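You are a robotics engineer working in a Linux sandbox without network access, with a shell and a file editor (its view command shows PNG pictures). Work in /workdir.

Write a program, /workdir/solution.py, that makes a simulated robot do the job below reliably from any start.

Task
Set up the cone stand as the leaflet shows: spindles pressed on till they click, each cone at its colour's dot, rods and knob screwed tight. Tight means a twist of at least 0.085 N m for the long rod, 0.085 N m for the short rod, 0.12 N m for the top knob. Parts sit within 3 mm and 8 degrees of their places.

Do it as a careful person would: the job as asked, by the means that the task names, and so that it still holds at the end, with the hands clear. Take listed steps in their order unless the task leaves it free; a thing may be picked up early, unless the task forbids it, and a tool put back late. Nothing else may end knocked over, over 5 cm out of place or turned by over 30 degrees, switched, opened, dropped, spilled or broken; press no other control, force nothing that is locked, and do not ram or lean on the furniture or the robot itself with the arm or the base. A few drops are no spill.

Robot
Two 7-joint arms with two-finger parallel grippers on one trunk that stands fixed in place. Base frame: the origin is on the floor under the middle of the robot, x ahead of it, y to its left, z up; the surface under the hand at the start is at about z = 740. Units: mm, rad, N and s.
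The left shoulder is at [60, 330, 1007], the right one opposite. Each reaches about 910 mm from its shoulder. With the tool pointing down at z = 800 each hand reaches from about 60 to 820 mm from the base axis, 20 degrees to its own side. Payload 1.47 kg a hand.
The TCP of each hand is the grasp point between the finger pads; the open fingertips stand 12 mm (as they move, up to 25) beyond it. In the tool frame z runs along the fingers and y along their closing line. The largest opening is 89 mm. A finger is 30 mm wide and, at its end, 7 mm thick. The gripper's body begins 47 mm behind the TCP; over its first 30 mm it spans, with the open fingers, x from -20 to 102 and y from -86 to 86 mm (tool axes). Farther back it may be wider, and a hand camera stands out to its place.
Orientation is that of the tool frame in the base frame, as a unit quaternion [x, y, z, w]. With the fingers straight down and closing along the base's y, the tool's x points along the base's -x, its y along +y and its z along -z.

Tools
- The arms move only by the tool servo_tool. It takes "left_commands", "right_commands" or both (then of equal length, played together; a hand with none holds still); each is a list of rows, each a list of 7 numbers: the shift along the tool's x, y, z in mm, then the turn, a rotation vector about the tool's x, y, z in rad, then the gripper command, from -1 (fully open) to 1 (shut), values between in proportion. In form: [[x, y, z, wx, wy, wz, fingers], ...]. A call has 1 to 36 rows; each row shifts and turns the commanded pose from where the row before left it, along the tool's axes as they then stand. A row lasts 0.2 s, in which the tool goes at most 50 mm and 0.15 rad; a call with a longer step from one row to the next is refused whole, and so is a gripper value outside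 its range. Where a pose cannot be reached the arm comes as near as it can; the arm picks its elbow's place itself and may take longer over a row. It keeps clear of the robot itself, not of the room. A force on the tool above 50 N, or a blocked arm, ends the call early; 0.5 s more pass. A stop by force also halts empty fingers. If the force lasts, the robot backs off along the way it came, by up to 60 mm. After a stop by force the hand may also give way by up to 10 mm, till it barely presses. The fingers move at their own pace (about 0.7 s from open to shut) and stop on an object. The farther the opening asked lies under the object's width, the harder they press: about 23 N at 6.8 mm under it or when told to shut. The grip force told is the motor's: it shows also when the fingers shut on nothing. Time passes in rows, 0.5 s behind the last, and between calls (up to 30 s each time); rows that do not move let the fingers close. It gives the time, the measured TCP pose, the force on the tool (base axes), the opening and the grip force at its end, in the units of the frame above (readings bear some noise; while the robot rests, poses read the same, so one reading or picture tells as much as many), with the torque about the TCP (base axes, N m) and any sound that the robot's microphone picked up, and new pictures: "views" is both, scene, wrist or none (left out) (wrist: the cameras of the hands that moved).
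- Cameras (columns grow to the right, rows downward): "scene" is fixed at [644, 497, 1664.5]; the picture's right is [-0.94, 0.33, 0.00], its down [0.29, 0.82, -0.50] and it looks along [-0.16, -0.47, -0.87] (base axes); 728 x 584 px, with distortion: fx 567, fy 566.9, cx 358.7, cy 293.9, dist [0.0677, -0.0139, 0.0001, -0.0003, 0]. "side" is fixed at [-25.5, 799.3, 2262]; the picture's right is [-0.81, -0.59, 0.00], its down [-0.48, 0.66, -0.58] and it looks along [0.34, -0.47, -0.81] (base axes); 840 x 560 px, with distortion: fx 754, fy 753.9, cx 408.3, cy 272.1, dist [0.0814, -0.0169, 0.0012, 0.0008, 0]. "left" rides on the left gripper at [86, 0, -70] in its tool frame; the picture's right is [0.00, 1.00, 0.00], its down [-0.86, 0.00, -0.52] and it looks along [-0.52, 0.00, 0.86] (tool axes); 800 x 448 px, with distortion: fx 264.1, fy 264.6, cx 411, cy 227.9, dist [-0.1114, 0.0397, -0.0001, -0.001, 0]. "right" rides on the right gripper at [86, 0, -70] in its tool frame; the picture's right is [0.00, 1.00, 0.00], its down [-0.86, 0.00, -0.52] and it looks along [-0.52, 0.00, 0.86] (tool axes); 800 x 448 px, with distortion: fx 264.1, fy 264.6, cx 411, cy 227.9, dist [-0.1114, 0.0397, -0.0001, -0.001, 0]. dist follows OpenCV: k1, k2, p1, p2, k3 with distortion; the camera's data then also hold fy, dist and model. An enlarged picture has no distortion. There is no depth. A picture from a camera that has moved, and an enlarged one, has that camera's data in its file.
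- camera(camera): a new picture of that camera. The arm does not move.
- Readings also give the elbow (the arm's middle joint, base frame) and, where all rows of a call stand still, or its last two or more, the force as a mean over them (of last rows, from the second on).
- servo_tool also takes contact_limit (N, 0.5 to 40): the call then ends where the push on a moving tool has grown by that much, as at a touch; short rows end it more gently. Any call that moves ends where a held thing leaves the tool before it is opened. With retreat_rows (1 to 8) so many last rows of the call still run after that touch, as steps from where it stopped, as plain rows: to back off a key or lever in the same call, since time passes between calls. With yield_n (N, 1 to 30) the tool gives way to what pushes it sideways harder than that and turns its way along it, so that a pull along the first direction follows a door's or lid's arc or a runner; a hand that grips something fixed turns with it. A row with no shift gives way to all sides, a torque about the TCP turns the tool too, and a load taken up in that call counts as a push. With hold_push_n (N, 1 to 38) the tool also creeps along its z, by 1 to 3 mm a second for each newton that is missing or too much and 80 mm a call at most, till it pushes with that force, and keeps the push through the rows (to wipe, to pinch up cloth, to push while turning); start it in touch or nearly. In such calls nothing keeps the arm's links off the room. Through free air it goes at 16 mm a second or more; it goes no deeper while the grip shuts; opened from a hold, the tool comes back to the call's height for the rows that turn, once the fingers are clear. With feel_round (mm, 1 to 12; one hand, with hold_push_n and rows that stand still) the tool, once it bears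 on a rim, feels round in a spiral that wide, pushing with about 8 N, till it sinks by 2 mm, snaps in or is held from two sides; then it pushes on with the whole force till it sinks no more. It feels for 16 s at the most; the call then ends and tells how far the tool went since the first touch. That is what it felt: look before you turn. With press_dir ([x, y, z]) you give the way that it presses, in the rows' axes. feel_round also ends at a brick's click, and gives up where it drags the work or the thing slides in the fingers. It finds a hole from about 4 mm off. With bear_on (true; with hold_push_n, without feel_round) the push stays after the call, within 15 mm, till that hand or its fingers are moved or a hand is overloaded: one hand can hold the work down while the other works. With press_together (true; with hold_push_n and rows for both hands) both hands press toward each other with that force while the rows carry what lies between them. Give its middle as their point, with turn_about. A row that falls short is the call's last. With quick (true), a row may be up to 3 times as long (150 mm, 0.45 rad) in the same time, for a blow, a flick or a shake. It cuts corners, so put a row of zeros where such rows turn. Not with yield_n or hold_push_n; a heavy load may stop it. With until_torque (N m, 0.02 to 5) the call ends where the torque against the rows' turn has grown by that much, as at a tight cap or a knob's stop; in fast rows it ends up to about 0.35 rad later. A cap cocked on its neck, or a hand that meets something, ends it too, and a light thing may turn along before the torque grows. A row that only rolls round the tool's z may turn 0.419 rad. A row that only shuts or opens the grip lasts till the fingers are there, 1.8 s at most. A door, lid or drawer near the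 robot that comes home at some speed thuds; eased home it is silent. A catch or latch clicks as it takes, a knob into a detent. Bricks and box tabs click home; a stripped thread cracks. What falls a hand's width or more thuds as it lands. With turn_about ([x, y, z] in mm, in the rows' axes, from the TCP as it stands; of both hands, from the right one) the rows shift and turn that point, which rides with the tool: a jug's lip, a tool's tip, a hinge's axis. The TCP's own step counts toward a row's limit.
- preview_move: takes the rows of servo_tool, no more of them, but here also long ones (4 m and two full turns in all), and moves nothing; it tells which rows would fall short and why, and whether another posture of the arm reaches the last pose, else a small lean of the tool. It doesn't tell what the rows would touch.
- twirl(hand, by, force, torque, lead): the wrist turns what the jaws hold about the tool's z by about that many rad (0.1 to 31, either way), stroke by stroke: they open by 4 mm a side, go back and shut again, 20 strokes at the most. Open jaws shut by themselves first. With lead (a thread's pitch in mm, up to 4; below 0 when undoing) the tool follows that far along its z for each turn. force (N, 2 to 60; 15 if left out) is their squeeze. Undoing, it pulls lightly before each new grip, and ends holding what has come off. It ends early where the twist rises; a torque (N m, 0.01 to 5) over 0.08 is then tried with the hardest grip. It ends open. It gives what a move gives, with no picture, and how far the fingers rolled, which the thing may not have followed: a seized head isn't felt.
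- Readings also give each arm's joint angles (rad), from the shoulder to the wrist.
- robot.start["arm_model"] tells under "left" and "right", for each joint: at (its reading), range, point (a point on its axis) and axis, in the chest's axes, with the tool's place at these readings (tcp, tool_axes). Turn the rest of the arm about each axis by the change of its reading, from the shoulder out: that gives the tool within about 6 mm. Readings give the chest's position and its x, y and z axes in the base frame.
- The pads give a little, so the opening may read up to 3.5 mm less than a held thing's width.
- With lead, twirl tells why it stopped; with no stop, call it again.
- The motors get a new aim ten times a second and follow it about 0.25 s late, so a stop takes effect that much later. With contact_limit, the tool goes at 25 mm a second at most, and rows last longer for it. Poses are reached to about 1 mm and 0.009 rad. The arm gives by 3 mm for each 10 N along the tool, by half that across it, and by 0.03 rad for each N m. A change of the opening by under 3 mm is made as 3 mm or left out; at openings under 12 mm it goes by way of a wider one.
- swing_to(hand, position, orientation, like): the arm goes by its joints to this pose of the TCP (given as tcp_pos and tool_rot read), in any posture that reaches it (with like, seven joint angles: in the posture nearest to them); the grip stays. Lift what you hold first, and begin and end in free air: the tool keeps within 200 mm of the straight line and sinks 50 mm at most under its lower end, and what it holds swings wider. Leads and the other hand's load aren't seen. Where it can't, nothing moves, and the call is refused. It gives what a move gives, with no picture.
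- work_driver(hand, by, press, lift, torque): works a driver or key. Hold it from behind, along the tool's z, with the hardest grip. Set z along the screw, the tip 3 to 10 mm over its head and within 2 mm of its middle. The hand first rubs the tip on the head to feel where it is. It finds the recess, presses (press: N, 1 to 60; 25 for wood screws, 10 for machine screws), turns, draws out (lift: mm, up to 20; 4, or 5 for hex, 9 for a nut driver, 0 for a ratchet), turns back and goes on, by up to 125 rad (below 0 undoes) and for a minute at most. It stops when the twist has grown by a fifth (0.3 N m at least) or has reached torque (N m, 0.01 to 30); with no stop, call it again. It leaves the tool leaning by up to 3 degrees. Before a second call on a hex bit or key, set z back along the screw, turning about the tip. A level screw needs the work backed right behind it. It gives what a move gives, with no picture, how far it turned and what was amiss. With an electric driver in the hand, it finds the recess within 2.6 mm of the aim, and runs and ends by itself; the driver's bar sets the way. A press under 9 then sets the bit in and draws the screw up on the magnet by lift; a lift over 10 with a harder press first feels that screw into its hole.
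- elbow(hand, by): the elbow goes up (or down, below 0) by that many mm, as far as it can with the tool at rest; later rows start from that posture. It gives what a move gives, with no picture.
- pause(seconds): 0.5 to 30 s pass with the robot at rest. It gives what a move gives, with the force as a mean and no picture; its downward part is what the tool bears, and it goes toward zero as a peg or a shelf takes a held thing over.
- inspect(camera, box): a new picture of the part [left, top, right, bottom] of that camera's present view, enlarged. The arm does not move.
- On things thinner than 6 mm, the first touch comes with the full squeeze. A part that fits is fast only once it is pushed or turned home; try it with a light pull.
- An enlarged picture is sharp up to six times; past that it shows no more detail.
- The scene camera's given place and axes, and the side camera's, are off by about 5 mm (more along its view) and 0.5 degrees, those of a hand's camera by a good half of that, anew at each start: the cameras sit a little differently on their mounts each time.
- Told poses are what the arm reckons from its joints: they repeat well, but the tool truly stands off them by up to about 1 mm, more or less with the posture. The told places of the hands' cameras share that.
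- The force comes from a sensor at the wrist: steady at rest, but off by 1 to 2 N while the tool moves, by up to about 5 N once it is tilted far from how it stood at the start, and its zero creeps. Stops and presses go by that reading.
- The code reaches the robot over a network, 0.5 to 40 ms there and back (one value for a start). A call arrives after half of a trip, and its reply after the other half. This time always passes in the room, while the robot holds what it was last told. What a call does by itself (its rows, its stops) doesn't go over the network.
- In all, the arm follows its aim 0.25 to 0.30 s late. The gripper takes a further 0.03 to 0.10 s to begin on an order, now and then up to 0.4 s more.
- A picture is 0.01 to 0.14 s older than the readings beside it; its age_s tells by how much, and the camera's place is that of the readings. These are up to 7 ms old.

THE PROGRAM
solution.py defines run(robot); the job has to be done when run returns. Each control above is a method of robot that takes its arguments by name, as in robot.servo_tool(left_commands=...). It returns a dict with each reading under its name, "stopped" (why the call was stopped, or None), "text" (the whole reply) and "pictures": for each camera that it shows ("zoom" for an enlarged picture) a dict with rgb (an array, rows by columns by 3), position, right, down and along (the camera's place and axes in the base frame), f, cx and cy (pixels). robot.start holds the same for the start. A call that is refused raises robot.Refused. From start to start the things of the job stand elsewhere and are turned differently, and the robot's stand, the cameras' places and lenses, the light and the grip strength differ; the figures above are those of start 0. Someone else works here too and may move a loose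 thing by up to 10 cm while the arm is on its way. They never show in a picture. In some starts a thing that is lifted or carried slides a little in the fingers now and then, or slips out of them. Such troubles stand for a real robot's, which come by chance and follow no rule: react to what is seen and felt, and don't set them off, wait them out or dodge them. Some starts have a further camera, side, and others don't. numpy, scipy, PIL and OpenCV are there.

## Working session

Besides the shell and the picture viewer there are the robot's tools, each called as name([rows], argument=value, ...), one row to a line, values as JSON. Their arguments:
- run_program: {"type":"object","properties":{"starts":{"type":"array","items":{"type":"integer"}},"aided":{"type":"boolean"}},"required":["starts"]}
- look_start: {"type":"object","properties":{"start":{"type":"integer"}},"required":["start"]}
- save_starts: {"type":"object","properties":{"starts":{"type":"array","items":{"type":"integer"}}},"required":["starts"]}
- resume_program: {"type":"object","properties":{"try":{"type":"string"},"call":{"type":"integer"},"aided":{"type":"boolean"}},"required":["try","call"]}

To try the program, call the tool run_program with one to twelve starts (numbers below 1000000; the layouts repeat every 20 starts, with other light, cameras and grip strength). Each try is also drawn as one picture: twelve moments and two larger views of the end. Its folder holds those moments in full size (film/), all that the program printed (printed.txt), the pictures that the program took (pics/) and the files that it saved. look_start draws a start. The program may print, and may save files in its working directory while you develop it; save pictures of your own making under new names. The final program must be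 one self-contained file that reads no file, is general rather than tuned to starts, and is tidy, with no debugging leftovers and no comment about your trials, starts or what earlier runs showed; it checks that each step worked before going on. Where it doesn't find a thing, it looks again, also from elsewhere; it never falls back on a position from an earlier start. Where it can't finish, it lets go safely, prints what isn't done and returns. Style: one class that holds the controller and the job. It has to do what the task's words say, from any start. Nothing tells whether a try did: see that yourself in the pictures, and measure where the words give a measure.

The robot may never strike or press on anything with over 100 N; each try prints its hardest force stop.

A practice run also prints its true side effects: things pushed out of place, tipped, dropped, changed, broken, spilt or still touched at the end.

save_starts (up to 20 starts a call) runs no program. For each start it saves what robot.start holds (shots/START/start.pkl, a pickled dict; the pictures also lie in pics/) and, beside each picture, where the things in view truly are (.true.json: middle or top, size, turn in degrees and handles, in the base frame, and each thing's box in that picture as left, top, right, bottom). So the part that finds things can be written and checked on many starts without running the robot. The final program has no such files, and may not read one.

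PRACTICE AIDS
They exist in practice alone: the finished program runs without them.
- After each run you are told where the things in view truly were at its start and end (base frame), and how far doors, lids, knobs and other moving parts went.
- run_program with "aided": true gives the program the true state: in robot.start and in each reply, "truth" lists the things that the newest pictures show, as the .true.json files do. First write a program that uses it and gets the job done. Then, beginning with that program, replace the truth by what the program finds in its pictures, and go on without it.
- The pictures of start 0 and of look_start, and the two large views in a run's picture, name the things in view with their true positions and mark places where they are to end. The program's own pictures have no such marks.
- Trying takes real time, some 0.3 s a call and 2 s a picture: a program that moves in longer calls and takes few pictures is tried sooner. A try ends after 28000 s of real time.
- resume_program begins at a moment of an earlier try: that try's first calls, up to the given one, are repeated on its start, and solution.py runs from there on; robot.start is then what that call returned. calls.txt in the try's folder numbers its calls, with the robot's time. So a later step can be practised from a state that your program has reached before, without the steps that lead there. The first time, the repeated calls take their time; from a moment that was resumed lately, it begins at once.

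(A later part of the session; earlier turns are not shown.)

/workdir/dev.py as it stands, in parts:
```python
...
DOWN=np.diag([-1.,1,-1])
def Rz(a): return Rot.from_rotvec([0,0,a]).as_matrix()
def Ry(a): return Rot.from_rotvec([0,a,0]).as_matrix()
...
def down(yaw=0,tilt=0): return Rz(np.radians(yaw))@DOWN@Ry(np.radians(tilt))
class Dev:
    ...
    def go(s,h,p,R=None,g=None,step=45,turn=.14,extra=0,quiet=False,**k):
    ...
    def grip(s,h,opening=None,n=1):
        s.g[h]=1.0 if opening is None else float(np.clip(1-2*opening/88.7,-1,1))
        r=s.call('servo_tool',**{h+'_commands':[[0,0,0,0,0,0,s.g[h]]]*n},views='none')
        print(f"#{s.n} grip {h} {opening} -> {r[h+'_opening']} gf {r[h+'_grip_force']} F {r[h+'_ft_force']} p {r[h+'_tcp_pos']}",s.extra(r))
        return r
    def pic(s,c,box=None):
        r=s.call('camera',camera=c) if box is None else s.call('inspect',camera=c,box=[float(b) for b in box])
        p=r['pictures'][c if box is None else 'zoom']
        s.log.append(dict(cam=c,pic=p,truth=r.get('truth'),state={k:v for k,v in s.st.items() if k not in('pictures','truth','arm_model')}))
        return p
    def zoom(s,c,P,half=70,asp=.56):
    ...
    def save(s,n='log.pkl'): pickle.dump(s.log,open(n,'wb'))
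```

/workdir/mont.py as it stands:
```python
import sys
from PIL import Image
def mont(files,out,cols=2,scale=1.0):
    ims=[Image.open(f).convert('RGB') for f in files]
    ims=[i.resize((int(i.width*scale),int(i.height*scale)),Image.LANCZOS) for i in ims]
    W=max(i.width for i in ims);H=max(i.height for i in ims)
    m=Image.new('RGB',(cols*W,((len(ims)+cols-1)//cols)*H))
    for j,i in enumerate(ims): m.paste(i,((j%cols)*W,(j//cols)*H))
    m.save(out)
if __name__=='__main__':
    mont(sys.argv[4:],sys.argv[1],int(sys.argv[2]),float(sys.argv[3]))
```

run_program(starts=[1])

```text
start 1: the program ran to its end; ended at 43 s after 94 calls; force stops 0; side effects: none; picture: runs/004_start1/film.png
truly, at the start (base frame, mm): cone stand base middle [504.0, -31.0, 752.0], turned -93.0 degrees; cone pad middle [354.0, 370.0, 750.0], turned -90.0 degrees; cone holder middle [446.0, 389.0, 763.0], turned -126.0 degrees; yellow thread cone middle [534.0, -363.0, 793.0], turned -82.0 degrees; cone pad middle [354.0, 292.0, 750.0], turned -90.0 degrees; cone holder middle [598.0, 275.0, 757.0], turned -140.0 degrees; red thread cone middle [514.0, -209.0, 793.0], turned -82.0 degrees; cone pad middle [336.0, 207.0, 750.0], turned 85.0 degrees; cone holder middle [611.0, 187.0, 757.0], turned 45.0 degrees; green thread cone middle [545.0, -441.0, 793.0], turned -82.0 degrees; cone pad middle [354.0, 136.0, 750.0], turned -90.0 degrees; cone holder middle [445.0, 153.0, 763.0], turned 100.0 degrees; blue thread cone middle [524.0, -286.0, 793.0], turned -82.0 degrees; thread guide ring middle [395.0, -413.0, 755.0], turned -82.0 degrees; cone spindle middle [521.0, 375.0, 752.0], turned 1.0 degrees; cone spindle middle [492.0, 322.0, 752.0], turned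 109.0 degrees
truly, at the end (base frame, mm): cone stand base middle [504.0, -31.0, 752.0], turned -93.0 degrees; cone pad middle [354.0, 370.0, 750.0], turned -90.0 degrees; cone holder middle [446.0, 389.0, 763.0], turned -126.0 degrees; yellow thread cone middle [534.0, -363.0, 793.0], turned -82.0 degrees; cone pad middle [354.0, 292.0, 750.0], turned -90.0 degrees; cone holder middle [598.0, 275.0, 757.0], turned -140.0 degrees; red thread cone middle [514.0, -209.0, 793.0], turned -82.0 degrees; cone pad middle [336.0, 207.0, 750.0], turned 85.0 degrees; cone holder middle [611.0, 187.0, 757.0], turned 45.0 degrees; green thread cone middle [545.0, -441.0, 793.0], turned -82.0 degrees; cone pad middle [354.0, 136.0, 750.0], turned -90.0 degrees; cone holder middle [445.0, 153.0, 763.0], turned 100.0 degrees; blue thread cone middle [524.0, -286.0, 793.0], turned -82.0 degrees; thread guide ring middle [395.0, -413.0, 755.0], turned -82.0 degrees; cone spindle middle [521.0, 375.0, 752.0], turned 1.0 degrees; cone spindle middle [492.0, 322.0, 752.0], turned 109.0 degrees
ol's z of: [5.76, -0.524]"]
#16 go right [489.9 -16.9 880. ] -> [490.2 -17.6 880.4] dR 0.12 F [0.2, 0.0, -0.2] open 88.8 gf 0.0 stop None t 9.6 rt 0.8 ["right joints allow a turn about the tool's z of: [4.538, -1.92]"]
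#23 go right [504. -11. 900.] -> [503.7 -10.2 899.9] dR 0.11 F [0.4, -0.1, 0.0] open 88.8 gf 0.0 stop None t 11.9 rt 0.6 ["right joints allow a turn about the tool's z of: [3.665, -2.793]"]
#30 go right [505.3 -29.7 960. ] -> [505.4 -30.4 959.3] dR 0.25 F [0.5, 0.2, 0.0] open 88.8 gf 0.0 stop None t 14.3 rt 0.6 ["right joints allow a turn about the tool's z of: [3.142, -3.491]"]
#37 go right [514. -31. 930.] -> [514.4 -30.  931. ] dR 0.23 F [0.4, 0.2, -0.2] open 88.8 gf 0.2 stop None t 16.7 rt 0.5 ["right joints allow a turn about the tool's z of: [2.269, -4.363]"]
#44 go right [504.  -57.6 900. ] -> [503.8 -57.6 899.6] dR 0.15 F [0.4, -0.1, 0.0] open 88.8 gf 0.1 stop None t 20.3 rt 0.9 ["right joints allow a turn about the tool's z of: [4.363, -2.618]"]
#51 go right [ 400 -330 1000] -> [ 399.  -330.1  998.6] dR 0.23 F [0.8, 0.0, -0.2] open 88.8 gf 0.0 stop None t 23.1 rt 0.7 ["right joints allow a turn about the tool's z of: [5.76, -1.571]"]
#52 go left [484. -31. 900.] -> [483.4 -30.  897.9] dR 0.28 F [0.2, 0.2, -0.1] open 88.8 gf 0.0 stop None t 26.6 rt 0.9 ["left joints allow a turn about the tool's z of: [0.698, -6.109]"]
#59 go left [516.4 -18.6 960. ] -> [516.2 -18.8 960.5] dR 0.42 F [0.0, 0.2, 0.0] open 88.8 gf 0.1 stop None t 29.0 rt 0.6 ["left joints allow a turn about the tool's z of: [1.222, -5.236]"]
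#66 go left [504. -51. 890.] -> [504.2 -50.6 889.7] dR 0.14 F [0.2, 0.0, 0.1] open 88.8 gf 0.0 stop None t 31.4 rt 0.6 ["left joints allow a turn about the tool's z of: [2.269, -4.363]"]
#73 go left [505.3 -32.3 960. ] -> [505.3 -32.6 960. ] dR 0.17 F [0.2, 0.1, 0.0] open 88.8 gf 0.1 stop None t 33.8 rt 0.6 ["left joints allow a turn about the tool's z of: [2.967, -3.665]"]
#80 go left [514. -31. 930.] -> [514.1 -31.3 930.4] dR 0.23 F [0.1, 0.1, -0.1] open 88.8 gf 0.1 stop None t 36.2 rt 0.6 ["left joints allow a turn about the tool's z of: [3.665, -2.967]"]
#87 go left [504.   -4.4 900. ] -> [503.5  -4.  900. ] dR 0.36 F [0.0, 0.2, 0.1] open 88.8 gf 0.2 stop None t 39.8 rt 0.9 ["left joints allow a turn about the tool's z of: [1.745, -4.712]"]
#94 go left [ 400  330 1000] -> [ 401.7  329.5 1000.5] dR 0.40 F [0.1, -0.1, 0.1] open 88.8 gf 0.1 stop None t 43.4 rt 0.9 ["left joints allow a turn about the tool's z of: [1.571, -6.283]"]
```

```bash
cd /workdir; cat > cal.py <<'E'
import pickle, numpy as np, cv2
from scipy.optimize import least_squares
from scipy.spatial.transform import Rotation as Rot
from dev import *
log=pickle.load(open('runs/004_start1/log.pkl','rb'))
def cam(p,x=None):
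    M=np.array([p['right'],p['down'],p['along']]); U,_,V=np.linalg.svd(M); M=U@V; C=np.array(p['position'],float)
    if x is not None:
        C=C+M.T@x[:3]; M=Rot.from_rotvec(x[3:6]/100).as_matrix()@M
    return C,M
def proj(p,P,x=None):
    C,M=cam(p,x); q=(np.array(P)-C)@M.T; u=q[...,:2]/q[...,2:]
    if 'dist' in p:
        k1,k2,p1,p2,k3=p['dist']; r2=(u*u).sum(-1,keepdims=True); X=u[...,:1];Y=u[...,1:]
        u=u*(1+k1*r2+k2*r2*r2)+np.concatenate([2*p1*X*Y+p2*(r2+2*X*X),p1*(r2+2*Y*Y)+2*p2*X*Y],-1)
    s=1+(x[6]/100 if x is not None and len(x)>6 else 0)
    return u*[p['f']*s,p.get('fy',p['f'])*s]+[p['cx'],p['cy']]
def ortho(p,c,half,res,x=None):
    g=np.arange(-half,half+1e-6,res); P=np.stack(np.broadcast_arrays(c[0]+g[None,:],c[1]+g[:,None],c[2]),-1)
    uv=proj(p,P,x).astype(np.float32)
    return cv2.remap(p['rgb'],uv[...,0],uv[...,1],cv2.INTER_LINEAR),g
if __name__=='__main__':
    B=np.array([504,-31,754.]); a=np.radians(-3)
    dots=[B+Rz(a)@[sx*77,sy*77,0] for sx,sy in((1,1),(1,-1),(-1,-1),(-1,1))]
    obs=[]
    for i in range(0,len(log),6):
        for j,q in enumerate(dots):
          for kind,e in (('z',log[i+1+j]),('w',log[i])):
            im,g=ortho(e['pic'],q,18,.1)
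            f=im.astype(float); s=f.max(-1)-f.min(-1)
            c0=np.median(f[170:190,170:190].reshape(-1,3),0)
            if c0.max()-c0.min()<40: continue
            d=np.linalg.norm(f-c0,axis=-1)
            bg=np.percentile(d,75)
            m=(d<bg/2).astype(np.uint8); m=cv2.morphologyEx(m,cv2.MORPH_OPEN,np.ones((9,9),np.uint8))
            n,l,st,ce=cv2.connectedComponentsWithStats(m); k=l[180,180]
            r=np.sqrt(st[k,4]/np.pi)*.1
            if abs(st[k,2]-st[k,3])>6 or not 7<r<9 or abs(st[k,2]*.05-r)>.3: continue
            P=q+[ce[k][0]*.1-18,ce[k][1]*.1-18,0]
            obs.append((e['cam'],i//6,j,kind,e['pic'],proj(e['pic'],P),r))
    print(len(obs),np.median([o[-1] for o in obs]))
    for use in ('z',):
      for nf in (6,7):
        def un(x): return {'right':x[:nf],'left':x[nf:2*nf]},x[2*nf:].reshape(4,3)
        def res(x,use=use):
            X,D=un(x); return np.array([(proj(p,D[j],X[h])-uv)/p['f']*np.linalg.norm(D[j]-p['position']) for h,i,j,k,p,uv,r in obs if k==use]).ravel()
        s=least_squares(res,np.r_[np.zeros(2*nf),np.ravel(dots)])
        X,D=un(s.x); np.set_printoptions(precision=2,suppress=True,linewidth=170)
        print(X,D,[np.linalg.norm(D[i]-D[i-1]) for i in range(4)],D.mean(0),s.fun.std())
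        if nf==6: pickle.dump((X,D),open('cal1.pkl','wb'))
        for kk in 'zw':
          rr=res(s.x,kk).reshape(-1,2); oo=[o for o in obs if o[3]==kk]
          if nf==6:
            for i in range(13): print(kk,i,rr[[o[1]==i for o in oo]].ravel())
E
python3 cal.py
```

```text
104 7.802863717796702
{'right': array([-2.66,  0.39, -3.27, -0.04,  0.13, -0.54]), 'left': array([ 0.92,  1.56, -4.7 , -0.29,  0.05, -0.8 ])} [[ 584.94   40.86  753.79]
 [ 576.49 -113.44  753.63]
 [ 422.31 -104.92  753.89]
 [ 430.73   49.25  753.77]] [np.float64(154.43890503720365), np.float64(154.53073913322513), np.float64(154.41004647934128), np.float64(154.39803503137472)] [503.62 -32.06 753.77] 0.21691255864955755
z 0 [ 0.03 -0.33 -0.03 -0.17  0.05 -0.26 -0.03 -0.34]
z 1 [ 0.04  0.39 -0.36  0.16 -0.1  -0.07 -0.04  0.11]
z 2 [-0.03  0.02 -0.1  -0.03 -0.15  0.11  0.02 -0.02]
z 3 [-0.23  0.26 -0.22  0.02 -0.1   0.33  0.02  0.31]
z 4 [ 0.24  0.06  0.09  0.05  0.14 -0.12  0.26  0.02]
z 5 [ 0.16 -0.24  0.11 -0.16  0.04 -0.37  0.2  -0.3 ]
z 6 [ 0.    0.04 -0.1   0.15  0.04  0.14  0.04  0.22]
z 7 [ 0.59 -0.26  0.65 -0.07  0.62  0.02  0.64 -0.12]
z 8 [ 0.01 -0.15 -0.08 -0.3   0.06 -0.41  0.08 -0.14]
z 9 [-0.16  0.22 -0.24  0.1  -0.25  0.1  -0.13  0.14]
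z 10 [ 0.13  0.23 -0.04  0.26 -0.09  0.26  0.01  0.17]
z 11 [-0.09  0.05 -0.29  0.17 -0.06  0.16 -0.14  0.16]
z 12 [-0.34 -0.2  -0.29 -0.22 -0.19 -0.17 -0.35  0.02]
w 0 [0.58 0.5  0.53 0.54 0.55 0.27 0.47 0.34]
w 1 [0.85 1.26 0.5  0.99 0.78 0.77 0.8  1.  ]
w 2 [0.53 0.64 0.66 0.73 0.53 0.7  0.53 0.46]
w 3 [0.37 0.94 0.44 0.88 0.61 1.02 0.4  0.81]
w 4 [1.   0.74 0.82 0.85 1.09 0.8  1.03 0.89]
w 5 [0.79 0.45 0.82 0.63 0.81 0.6  1.   0.84]
w 6 [0.6  0.76 0.68 0.8  0.75 0.89 0.61 0.78]
w 7 [1.39 0.56 1.32 0.65 1.04 0.57 1.11 0.48]
w 8 [0.9  0.76 0.76 0.46 0.92 0.43 0.97 0.78]
w 9 [0.59 1.06 0.28 0.55 0.32 0.75 0.64 0.87]
w 10 [0.81 1.08 0.65 1.02 0.8  1.16 0.88 1.25]
w 11 [0.55 0.66 0.46 0.74 0.73 1.16 0.71 1.14]
w 12 [0.37 0.56 0.42 0.39 0.49 0.52 0.39 0.7 ]
{'right': array([-2.65,  0.41, -3.34, -0.04,  0.13, -0.54, -0.03]), 'left': array([ 0.92,  1.56, -4.47, -0.29,  0.05, -0.81, -0.15])} [[ 584.99   40.89  753.82]
 [ 576.51 -113.48  753.66]
 [ 422.28 -104.95  753.92]
 [ 430.7    49.29  753.8 ]] [np.float64(154.51580822173912), np.float64(154.60202814568268), np.float64(154.47566316604446), np.float64(154.47048139368655)] [503.62 -32.06 753.8 ] 0.216618465364626
```

```bash
cd /workdir; sed -i "s/+\[p\['cx'\],p\['cy'\]\]/+[p['cx']-.5,p['cy']-.5]/" cal.py; python3 cal.py | cut -c1-150 | head -32 | tail -n +2 | sed -n '1,4p;18,24p'; cat > t2.py <<'E'
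from cal import *
X,D=pickle.load(open('cal1.pkl','rb'))
log=pickle.load(open('runs/003_start1/log.pkl','rb'))
def back(e,uv,z):
    return least_squares(lambda x:proj(e['pic'],[*x,z],X[e['cam']])-uv,[450,0]).x
for i,e in enumerate(log): print(i,e['cam'],e['pic']['f'])
print('long',back(log[5],[1213-800,1010-896],746),'knob',back(log[6],[291,126],760),'short',back(log[6],[500,199],806))
print('spindle',back(log[0],[320,172],754),back(log[0],[351,217],750))
E
python3 t2.py
```

```text
{'right': array([-2.68,  0.35, -3.28, -0.06,  0.16, -0.55]), 'left': array([ 0.9 ,  1.53, -4.71, -0.31,  0.08, -0.81])} [[ 584.97   40.86  753.78]
 [ 576.48 -113.46  753.63]
 [ 422.29 -104.92  753.88]
 [ 430.73   49.28  753.75]] [np.float64(154.4645585421853), np.float64(154.54977348891344), np.float64(154.43427984385582), np.float64(154.42444221958
w 0 [ 0.12  0.04  0.08  0.08  0.2  -0.08  0.12 -0.03]
w 1 [ 0.32  0.75 -0.    0.48  0.3   0.3   0.31  0.49]
w 2 [0.16 0.25 0.2  0.28 0.15 0.32 0.22 0.16]
w 3 [ 0.01  0.59 -0.01  0.41  0.14  0.56  0.06  0.46]
w 4 [0.55 0.3  0.33 0.35 0.55 0.27 0.53 0.4 ]
w 5 [0.39 0.07 0.42 0.22 0.32 0.11 0.52 0.35]
w 6 [0.2  0.37 0.25 0.38 0.32 0.46 0.21 0.38]
0 left 264.1
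1 left 1486.1
2 left 1419.8
3 left 1367.2
4 right 264.1
5 right 1026.3
6 right 975.4
7 right 264.1
8 right 492.2
9 right 264.1
10 right 264.1
11 scene 647.3
12 side 754.0
long [ 409.49488302 -224.95035883] knob [ 320.51518933 -274.8726128 ] short [ 330.02982929 -235.21771719]
spindle [416.35708479 222.07130558] [463.69162663 243.04870862]
```

```bash
cd /workdir; cat > solution.py <<'E'
import sys,os
sys.path.insert(0,'/workdir')
from dev import *
def run(robot):
    d=Dev(robot); d.cams=robot.start['pictures']
    def view(h,P,yaw,elev,dist,half):
        # camera axis at given elevation below horizontal, heading yaw
        tilt=(90-elev)-31.3
        R=Rz(np.radians(yaw))@Ry(-np.radians(tilt))@DOWN
        al=R@[-.519,0,.855]; dn=R@[-.855,0,-.519]
        C=np.array(P)-dist*(al-.3*dn)/1.044
        d.go(h,C-R@[86,0,-70],R,extra=2); d.zoom(h,P,half); d.log[-1]['P']=P
    d.go('left',[400,330,1000],down(20),quiet=True)
    view('right',[409.5,-225,795],0,50,260,130)
    d.zoom('right',[409.5,-225,835],70);d.log[-1]['P']=[409.5,-225,835]
    view('right',[514,-209,795],0,50,260,130)
    view('right',[330,-235,790],-20,60,230,100)
    d.zoom('right',[320.5,-275,755],70);d.log[-1]['P']=[320.5,-275,755]
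    view('right',[395,-413,755],-10,60,230,130)
    d.zoom('right',[395,-413,755],70);d.log[-1]['P']=[395,-413,755]
    view('right',[503.6,-32,758],0,50,180,70)
    q=[503.6-50,-32-45,758]; d.zoom('right',q,70);d.log[-1]['P']=q
    d.go('right',[400,-330,1000],down(-20),quiet=True)
    view('left',[445,153,763],10,50,180,70)
    view('left',[354,292,750],10,55,180,80)
    view('left',[440,232,752],10,90,150,90)
    view('left',[440,232,752],24,50,180,70)
    d.pic('scene',[300,130,520,300])
    d.go('left',[500,150,900],down(30),g=-1)
    d.zoom('scene',[500,150,980],130,1);d.zoom('side',[500,150,980],100,1)
    d.go('right',[430,-100,950],Rz(np.radians(45))@Ry(-np.radians(45))@DOWN)
    d.zoom('right',[500,150,980],300)
    d.go('left',[500,150,900],down(135),g=-1)
    d.zoom('right',[500,150,980],300)
    d.grip('left',8)
    d.zoom('right',[500,150,980],300)
    d.save()
E
```

```text
(no output)
```

run_program(starts=[1], aided=true)

```text
start 1: the program ran to its end; ended at 32 s after 34 calls; force stops 0; side effects: none; picture: runs/005_start1/film.png
truly, at the start (base frame, mm): cone stand base middle [504.0, -31.0, 752.0], turned -93.0 degrees; cone pad middle [354.0, 370.0, 750.0], turned -90.0 degrees; cone holder middle [446.0, 389.0, 763.0], turned -126.0 degrees; yellow thread cone middle [534.0, -363.0, 793.0], turned -82.0 degrees; cone pad middle [354.0, 292.0, 750.0], turned -90.0 degrees; cone holder middle [598.0, 275.0, 757.0], turned -140.0 degrees; red thread cone middle [514.0, -209.0, 793.0], turned -82.0 degrees; cone pad middle [336.0, 207.0, 750.0], turned 85.0 degrees; cone holder middle [611.0, 187.0, 757.0], turned 45.0 degrees; green thread cone middle [545.0, -441.0, 793.0], turned -82.0 degrees; cone pad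 middle [354.0, 136.0, 750.0], turned -90.0 degrees; cone holder middle [445.0, 153.0, 763.0], turned 100.0 degrees; blue thread cone middle [524.0, -286.0, 793.0], turned -82.0 degrees; thread guide ring middle [395.0, -413.0, 755.0], turned -82.0 degrees; cone spindle middle [521.0, 375.0, 752.0], turned 1.0 degrees; cone spindle middle [492.0, 322.0, 752.0], turned 109.0 degrees
truly, at the end (base frame, mm): cone stand base middle [504.0, -31.0, 752.0], turned -93.0 degrees; cone pad middle [354.0, 370.0, 750.0], turned -90.0 degrees; cone holder middle [446.0, 389.0, 763.0], turned -126.0 degrees; yellow thread cone middle [534.0, -363.0, 793.0], turned -82.0 degrees; cone pad middle [354.0, 292.0, 750.0], turned -90.0 degrees; cone holder middle [598.0, 275.0, 757.0], turned -140.0 degrees; red thread cone middle [514.0, -209.0, 793.0], turned -82.0 degrees; cone pad middle [336.0, 207.0, 750.0], turned 85.0 degrees; cone holder middle [611.0, 187.0, 757.0], turned 45.0 degrees; green thread cone middle [545.0, -441.0, 793.0], turned -82.0 degrees; cone pad middle [354.0, 136.0, 750.0], turned -90.0 degrees; cone holder middle [445.0, 153.0, 763.0], turned 100.0 degrees; blue thread cone middle [524.0, -286.0, 793.0], turned -82.0 degrees; thread guide ring middle [395.0, -413.0, 755.0], turned -82.0 degrees; cone spindle middle [521.0, 375.0, 752.0], turned 1.0 degrees; cone spindle middle [492.0, 322.0, 752.0], turned 109.0 degrees
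#2 go right [ 402.4 -225.   977.7] -> [ 402.2 -225.2  978. ] dR 0.18 F [0.2, 0.1, 0.0] open 88.8 gf 0.1 stop None t 3.6 rt 0.4 ["right joints allow a turn about the tool's z of: [6.283, -1.222]"]
#5 go right [ 506.9 -209.   977.7] -> [ 507.4 -208.8  977. ] dR 0.18 F [0.0, -0.2, 0.0] open 88.8 gf 0.0 stop None t 5.2 rt 0.4 ["right joints allow a turn about the tool's z of: [5.76, -0.873]"]
#7 go right [ 359.7 -245.8  942. ] -> [ 359.6 -246.3  942.7] dR 0.38 F [0.3, 0.2, -0.3] open 88.8 gf 0.1 stop None t 7.0 rt 0.5 ["right joints allow a turn about the tool's z of: [6.283, -1.745]"]
#10 go right [ 426.1 -418.5  907. ] -> [ 426.2 -418.3  907.1] dR 0.15 F [0.2, 0.1, -0.2] open 88.8 gf 0.0 stop None t 9.1 rt 0.6 ["right joints allow a turn about the tool's z of: [6.109, -0.698]"]
#13 go right [528.1 -32.  867.2] -> [527.1 -32.3 866.5] dR 0.42 F [0.4, 0.2, -0.1] open 88.8 gf 0.0 stop None t 11.9 rt 0.8 ["right joints allow a turn about the tool's z of: [5.236, -1.222]"]
#17 go left [469.1 157.3 872.2] -> [469.2 159.  871.3] dR 0.58 F [0.1, 0.1, -0.1] open 88.8 gf 0.1 stop None t 17.1 rt 0.8 ["left joints allow a turn about the tool's z of: [0.524, -5.411]"]
#19 go left [387.4 297.9 856.7] -> [387.8 298.1 856.5] dR 0.30 F [0.0, 0.0, 0.1] open 88.8 gf 0.0 stop None t 18.9 rt 0.5 ["left joints allow a turn about the tool's z of: [1.047, -6.283]"]
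#21 go left [519.1 245.9 791.2] -> [518.5 245.2 790.6] dR 0.28 F [-0.1, 0.3, -0.2] open 88.8 gf 0.0 stop None t 20.9 rt 0.6 ["left joints allow a turn about the tool's z of: [0.0, -6.283]"]
#23 go left [462.4 242.  861.2] -> [462.8 243.2 861.5] dR 0.12 F [0.4, 0.1, -0.2] open 88.8 gf 0.1 stop None t 23.2 rt 0.6 ["left joints allow a turn about the tool's z of: [0.698, -5.411]"]
#26 go left [500 150 900] -> [499.5 149.  900.2] dR 0.23 F [0.1, 0.1, 0.0] open 88.8 gf 0.1 stop None t 24.4 rt 0.4 ["left joints allow a turn about the tool's z of: [0.698, -5.934]"]
#29 go right [ 430 -100  950] -> [429.4 -99.6 949.5] dR 0.38 F [0.8, -0.7, 0.2] open 88.8 gf 0.1 stop None t 27.1 rt 0.7 ["right joints allow a turn about the tool's z of: [5.411, -0.698]"]
#31 go left [500 150 900] -> [501.  150.5 899.9] dR 0.21 F [0.2, 0.0, 0.0] open 88.8 gf 0.0 stop None t 30.5 rt 1.0 ["left joints allow a turn about the tool's z of: [2.618, -3.491]"]
#33 grip left 8 -> 7.5 gf 0.2 F [0.1, -0.1, -0.1] p [500.2, 150.4, 900.3] ["left joints allow a turn about the tool's z of: [2.618, -3.491]"]
```

```bash
cd /workdir; cat > t2.py <<'E'
from cal import *
from PIL import Image
from mont import mont
X,D=pickle.load(open('cal1.pkl','rb'))
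log=pickle.load(open('runs/005_start1/log.pkl','rb'))
fs=[]
for i in (11+2,):pass
for i,e in enumerate(log):
    Image.fromarray(e['pic']['rgb']).save(f'pics/g{i}.png')
mont([f'pics/g{i}.png' for i in (0,2,3,4,5,6,7,8)],'pics/a.png',2,.9)
mont([f'pics/g{i}.png' for i in (9,10,11,12,14,15,16,17,18)],'pics/b.png',3,.8)
E
python3 t2.py
```

```text
(no output)
```

View /workdir/pics/a.png

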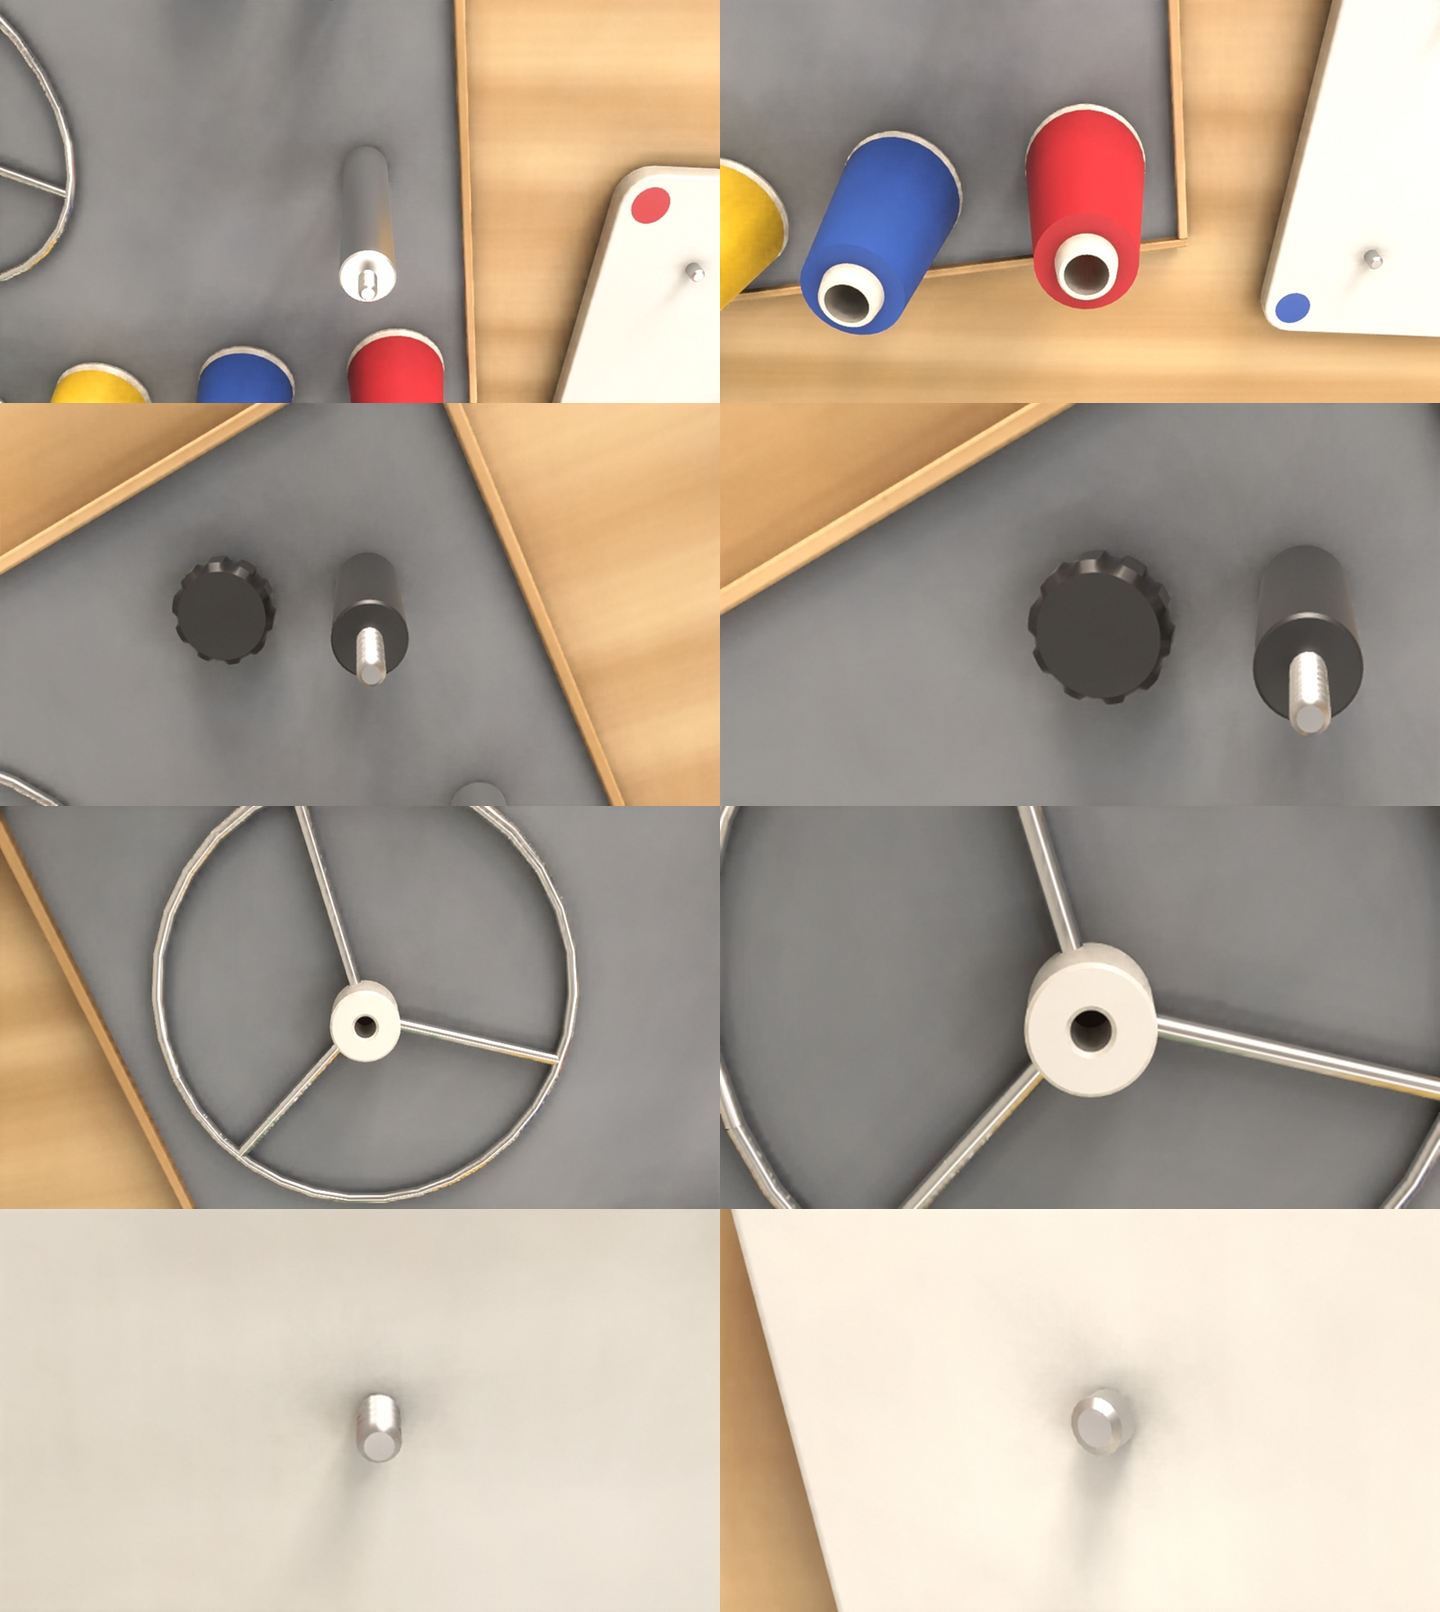

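View /workdir/pics/b.png

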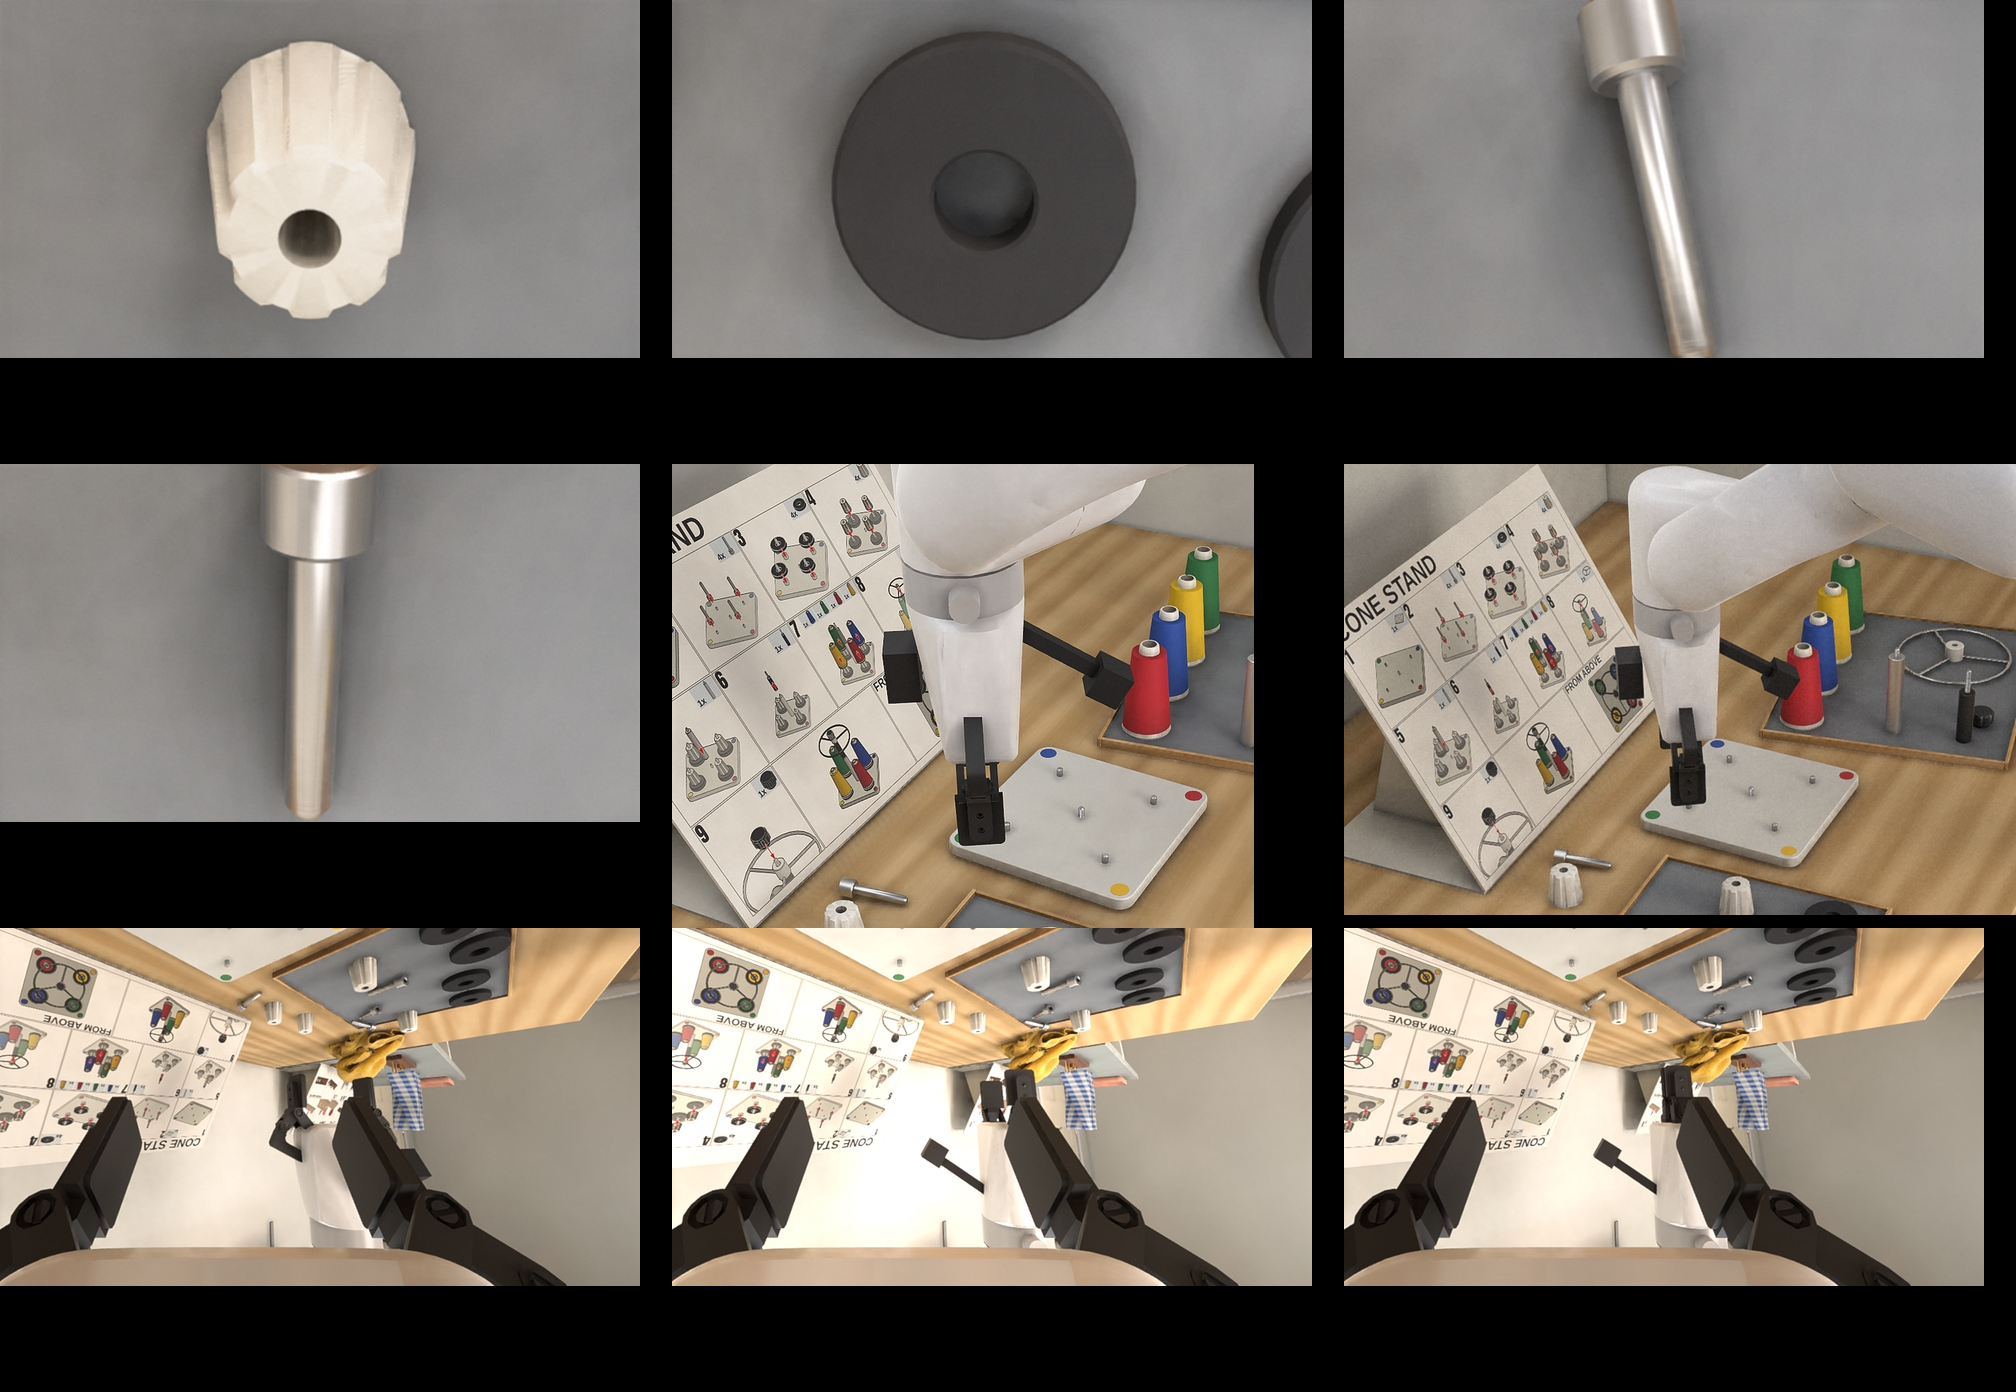

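```bash
cd /workdir; cat > shapefit.py <<'E'
from cal import *
from PIL import Image
from scipy.ndimage import gaussian_filter1d
X,D=pickle.load(open('cal1.pkl','rb'))
L5=pickle.load(open('runs/005_start1/log.pkl','rb')); L3=pickle.load(open('runs/003_start1/log.pkl','rb'))
def frame(a):
    u=np.cross(a,[0.3,1,0.1]);u/=np.linalg.norm(u);return u,np.cross(a,u)
def contour(prof,circles,p,a,C,n=48):
    prof=np.array(prof,float);u,v=frame(a);P=[];T=[];ID=[]
    t=np.arange(n)*2*np.pi/n; rad=np.outer(np.cos(t),u)+np.outer(np.sin(t),v); tan=np.cross(a,rad)
    for k,(r,h) in enumerate(circles): P.append(p+h*a+r*rad);T.append(tan);ID+=[k]*n
    c=C-p; ch=c@a; cr=c-ch*a; rho=np.linalg.norm(cr); e1=cr/rho; e2=np.cross(a,e1)
    for k,((r0,h0),(r1,h1)) in enumerate(zip(prof[:-1],prof[1:])):
        if h1-h0<3: continue
        cs=np.clip((r0+(r1-r0)/(h1-h0)*(ch-h0))/rho,-1,1)
        for s in(1,-1):
            e=cs*e1+s*np.sqrt(1-cs*cs)*e2; A=p+h0*a+r0*e;B=p+h1*a+r1*e
            w=np.linspace(.08,.92,12)[:,None];P.append(A+w*(B-A));T.append(np.tile((B-A)/np.linalg.norm(B-A),(12,1)));ID+=[100+k]*12
    P=np.vstack(P);T=np.vstack(T)
    d=C-P;d/=np.linalg.norm(d,axis=1)[:,None]
    Q=P[:,None]+d[:,None]*np.r_[.5,1,np.arange(2,100,1.5)][None,:,None]-p; h=Q@a; r=np.sqrt(np.maximum((Q*Q).sum(-1)-h*h,0))
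    vis=~((r<np.interp(h,prof[:,1],prof[:,0])-.15)&(h>prof[0,1]+.1)&(h<prof[-1,1]-.1)).any(1)
    return P,T,vis,np.array(ID)
def measure(pic,x,P,T,rng):
    uv=proj(pic,P,x);t=proj(pic,P+T*.1,x)-uv;t/=np.linalg.norm(t,axis=1)[:,None];n=t[:,::-1]*[1,-1]
    sc=pic['f']/np.linalg.norm(P.mean(0)-pic['position']); R=max(3,int(rng*sc))
    s=np.arange(-R-2,R+2.1,.5); img=pic['rgb'].astype(np.float32)
    pr=0
    for k in(-2,-1,0,1,2):
        g=(uv[:,None]+n[:,None]*s[None,:,None]+k*t[:,None]).astype(np.float32); pr=pr+cv2.remap(img,g[...,0],g[...,1],cv2.INTER_LINEAR,borderMode=cv2.BORDER_REPLICATE)/5
    G=np.linalg.norm(gaussian_filter1d(pr,1.5,axis=1,order=1),axis=-1)*2; G[:,:3]=0;G[:,-3:]=0
    i=(G*np.exp(-.5*(s/R)**2)).argmax(1);j=np.arange(len(i));a,b,c=G[j,i-1],G[j,i],G[j,np.minimum(i+1,len(s)-1)]
    off=s[i]+.25*np.clip((a-c)/(a-2*b+c-1e-9),-1,1)
    H,W=img.shape[:2];ok=(b>2)&(uv[:,0]>3)&(uv[:,0]<W-3)&(uv[:,1]>3)&(uv[:,1]<H-3)
    return uv+n*off[:,None],n,ok,sc
def fit(name,model,x0,views,shifts=True):
    x=np.r_[x0,np.zeros(2*len(views))];k=len(x0)
    def pj(i,P,x):
        pic,c=views[i]; return proj(pic,P,c)+x[k+2*i:k+2*i+2]*pic['f']/np.linalg.norm(P.mean(0)-pic['position'])
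    for rng in(4,3,2,1.5,1,.7,.5,.5):
        M=[]
        for i,(pic,c) in enumerate(views):
            P,T,vis,ID=contour(*model(x[:k]),cam(pic,c)[0]); pp=dict(pic); sh=(pj(i,P,x)-proj(pic,P,c))[0]; pp['cx']=pic['cx']+sh[0];pp['cy']=pic['cy']+sh[1]
            q,n,ok,sc=measure(pp,c,P,T,rng);M.append((q,n,ok&vis,sc,ID))
        def res(x):
            o=[]
            for i,((pic,c),(q,n,ok,sc,ID)) in enumerate(zip(views,M)):
                P=contour(*model(x[:k]),cam(pic,c)[0])[0]; o.append((((pj(i,P,x)-q)*n).sum(1)/sc)[ok]); o.append(x[k+2*i:k+2*i+2]*(.3 if c is not None else .01))
            return np.concatenate(o+[(x[:k]-x0)*.01])
        s=least_squares(res,x,loss='cauchy',f_scale=rng/4,max_nfev=8);x=s.x
    print(name,np.round(x[:k],2),'shift',np.round(x[k:],1),'mad',np.median(np.abs(s.fun)).round(3))
    ims=[]
    for i,(pic,c) in enumerate(views):
        P,T,vis,ID=contour(*model(x[:k]),cam(pic,c)[0]);uv=pj(i,P,x)[vis];ce=(uv.max(0)+uv.min(0))/2;z=360/((uv.max(0)-uv.min(0)).max()*1.1)
        im=cv2.warpAffine(pic['rgb'],np.array([[z,0,180-z*ce[0]],[0,z,180-z*ce[1]]]),(360,360),flags=cv2.INTER_CUBIC)
        for q in (uv-ce)*z+180: cv2.circle(im,(int(q[0]*16),int(q[1]*16)),14,(255,0,255),-1,cv2.LINE_AA,4)
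        ims.append(im)
    return ims
Z=np.array([0,0,1.])
def W(L,*ii): return [(L[i]['pic'],X[L[i]['cam']]) for i in ii]
import json
def S(n):
    p=json.load(open(f'runs/002_start1/pics/{n:03d}_zoom.json'));p={k:np.array(v) for k,v in p.items()};p['rgb']=np.array(Image.open(f'runs/002_start1/pics/{n:03d}_zoom.png').convert('RGB'))
    return p
# calibrate scene on dots
sp=S(9); uv=np.array([[809-728,899-581],[1024-728,684-581],[1390-728,792-581],[1203-728,1030-581]],float)
sx=least_squares(lambda x:np.r_[(proj(sp,D,x)-uv).ravel(),x[:3]/5*.3,x[3:]/.9*.3],np.zeros(6)).x; print('scene',sx)
class SC(np.ndarray):pass
def SV(*n): return [(S(i),sx) for i in n]
ims=[]
def rod(x): return [(x[2]-.6,0),(x[2],.6),(x[2],x[3]-.5),(x[2]-.5,x[3]),(x[4],x[3]+.01),(x[4],x[5]-1),(x[4]-1,x[5])],[(x[2],.6),(x[2],x[3]-.5),(x[4],x[3]),(x[4],x[5]-1)],np.array([x[0],x[1],746]),Z
ims+=fit('long',rod,np.array([409.5,-225,9,92,3,102]),W(L5,0,1)+W(L3,5)+SV(10))
ims+=fit('short',rod,np.array([327,-235,9,60,3,86]),W(L5,3,4)+W(L3,6)+SV(10))
def cone(x): return [(x[2],0),(x[2],2.),(x[3],x[4]),(x[5],x[6]),(x[7],x[6]+.01),(x[8],x[9])],[(x[2],0),(x[3],x[4]),(x[5],x[6]),(x[7],x[6]),(x[8],x[9]),(x[10],x[9])],np.array([x[0],x[1],746]),Z
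ims+=fit('cone',cone,np.array([514,-209,25,24.5,4,16,86,9.5,8.5,94,7]),W(L5,2)+SV(10))
def knob(x): return [(x[2],0),(x[2],x[3]-1),(x[4],x[3])],[(x[2],0),(x[2],x[3]-1),(x[4],x[3])],np.array([x[0],x[1],746]),Z
ims+=fit('knob',knob,np.array([320.5,-275,13.5,14,11.5]),W(L5,4)+W(L3,6)+SV(10))
def ring(x): return [(x[2],0),(x[2],x[3]-.6),(x[2]-.6,x[3])],[(x[2],0),(x[2],x[3]-.6),(x[4],x[3]),(x[5],2),(x[6],2)],np.array([x[0],x[1],746]),Z
ims+=fit('ring',ring,np.array([395,-413,10,18,3.4,67,70.5]),W(L5,5,6))
def holder(x): return [(x[2],0),(x[3],x[4])],[(x[2],0),(x[3],x[4]),(x[5],x[4])],np.array([x[0],x[1],746]),Z
ims+=fit('holder',holder,np.array([445,153,17,13,34,4.6]),W(L5,9)+SV(11))
def pad(x): return [(x[2]-.8,0),(x[2],.8),(x[2],x[3]-.8),(x[2]-.8,x[3])],[(x[2],.8),(x[2],x[3]-.8),(x[4],x[3]-.5)],np.array([x[0],x[1],746]),Z
ims+=fit('pad',pad,np.array([354,292,26,9,8.7]),W(L5,10)+W(L3,3)+SV(11))
def spin(x): return [(x[5]-.7,0),(x[5],.7),(x[5],x[6]-.7),(x[5]-.7,x[6]),(x[7],x[6]+.01),(x[7],x[8]-1.5),(x[7]-1.2,x[8])],[(x[5],.7),(x[5],x[6]-.7),(x[7],x[6]),(x[7],x[8]-1.5),(x[7]-1.2,x[8])],x[:3],np.array([np.cos(x[3]/30)*np.cos(x[4]/30),np.sin(x[3]/30)*np.cos(x[4]/30),np.sin(x[4]/30)])
ims+=fit('spindle',spin,np.array([466,313,754,30*np.radians(19),-30*np.radians(5),8,12,4,58]),W(L3,1)+SV(11))
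def stud(x): return [(x[2],0),(x[2],x[3]-1),(x[2]-1,x[3])],[(x[2],0),(x[2],x[3]-1),(x[2]-1,x[3])],np.array([x[0],x[1],753.8]),Z
ims+=fit('cstud',stud,np.array([503.6,-32,3,10]),W(L5,7)+SV(9))
ims+=fit('stud',stud,np.array([453,-77.4,3,8]),W(L5,8)+SV(9))
while len(ims)%5: ims.append(ims[0]*0)
Image.fromarray(np.vstack([np.hstack(ims[i:i+5]) for i in range(0,len(ims),5)])).save('pics/a.png')
E
time python3 shapefit.py
```

```text
scene [-5.04133155  1.54247585 -8.68094214  0.07278575  0.04904617  0.33663414]
long [ 408.88 -226.51    8.97   95.38    2.92  105.2 ] shift [ 1.3  0.1  1.3 -0.   0.9  0.4  0.2  1.1] mad 0.076
short [ 330.41 -235.71    8.95   63.05    3.05   87.3 ] shift [ 0.2 -0.5  0.3 -0.4  0.2 -0.5  1.8  1.2] mad 0.076Traceback (most recent call last):
  File "/workdir/shapefit.py", line 75, in <module>
    ims+=fit('cone',cone,np.array([514,-209,25,24.5,4,16,86,9.5,8.5,94,7]),W(L5,2)+SV(10))
         ~~~^^^^^^^^^^^^^^^^^^^^^^^^^^^^^^^^^^^^^^^^^^^^^^^^^^^^^^^^^^^^^^^^^^^^^^^^^^^^^^
  File "/workdir/shapefit.py", line 50, in fit
    s=least_squares(res,x,loss='cauchy',f_scale=rng/4,max_nfev=8);x=s.x
    return func(*args, **kwargs)
    result = trf(vector_fun.fun, vector_fun.jac, x0, f0, J0, lb, ub, ftol, xtol,
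                 gtol, max_nfev, x_scale, loss_function, tr_solver,
                 tr_options.copy(), verbose, callback=callback_wrapped)
    return trf_no_bounds(
        fun, jac, x0, f0, J0, ftol, xtol, gtol, max_nfev, x_scale,
        loss_function, tr_solver, tr_options, verbose, callback=callback)
    f_new = fun(x_new)
    self._update_fun()
    ~~~~~~~~~~~~~~~~^^
    self.f = self.fun_wrapped(xp_copy(self.x))
             ~~~~~~~~~~~~~~~~^^^^^^^^^^^^^^^^^
    return np.atleast_1d(self.fun(x))
                         ~~~~~~~~^^^
    return self.f(x, *self.args, **self.kwargs)
           ~~~~~~^^^^^^^^^^^^^^^^^^^^^^^^^^^^^^
  File "/workdir/shapefit.py", line 48, in res
    P=contour(*model(x[:k]),cam(pic,c)[0])[0]; o.append((((pj(i,P,x)-q)*n).sum(1)/sc)[ok]); o.append(x[k+2*i:k+2*i+2]*(.3 if c is not None else .01))
                                                           ~~~~~~~~~^~
ValueError: operands could not be broadcast together with shapes (360,2) (336,2) 

real	0m10.439s
user	0m16.877s
sys	0m0.268s
```

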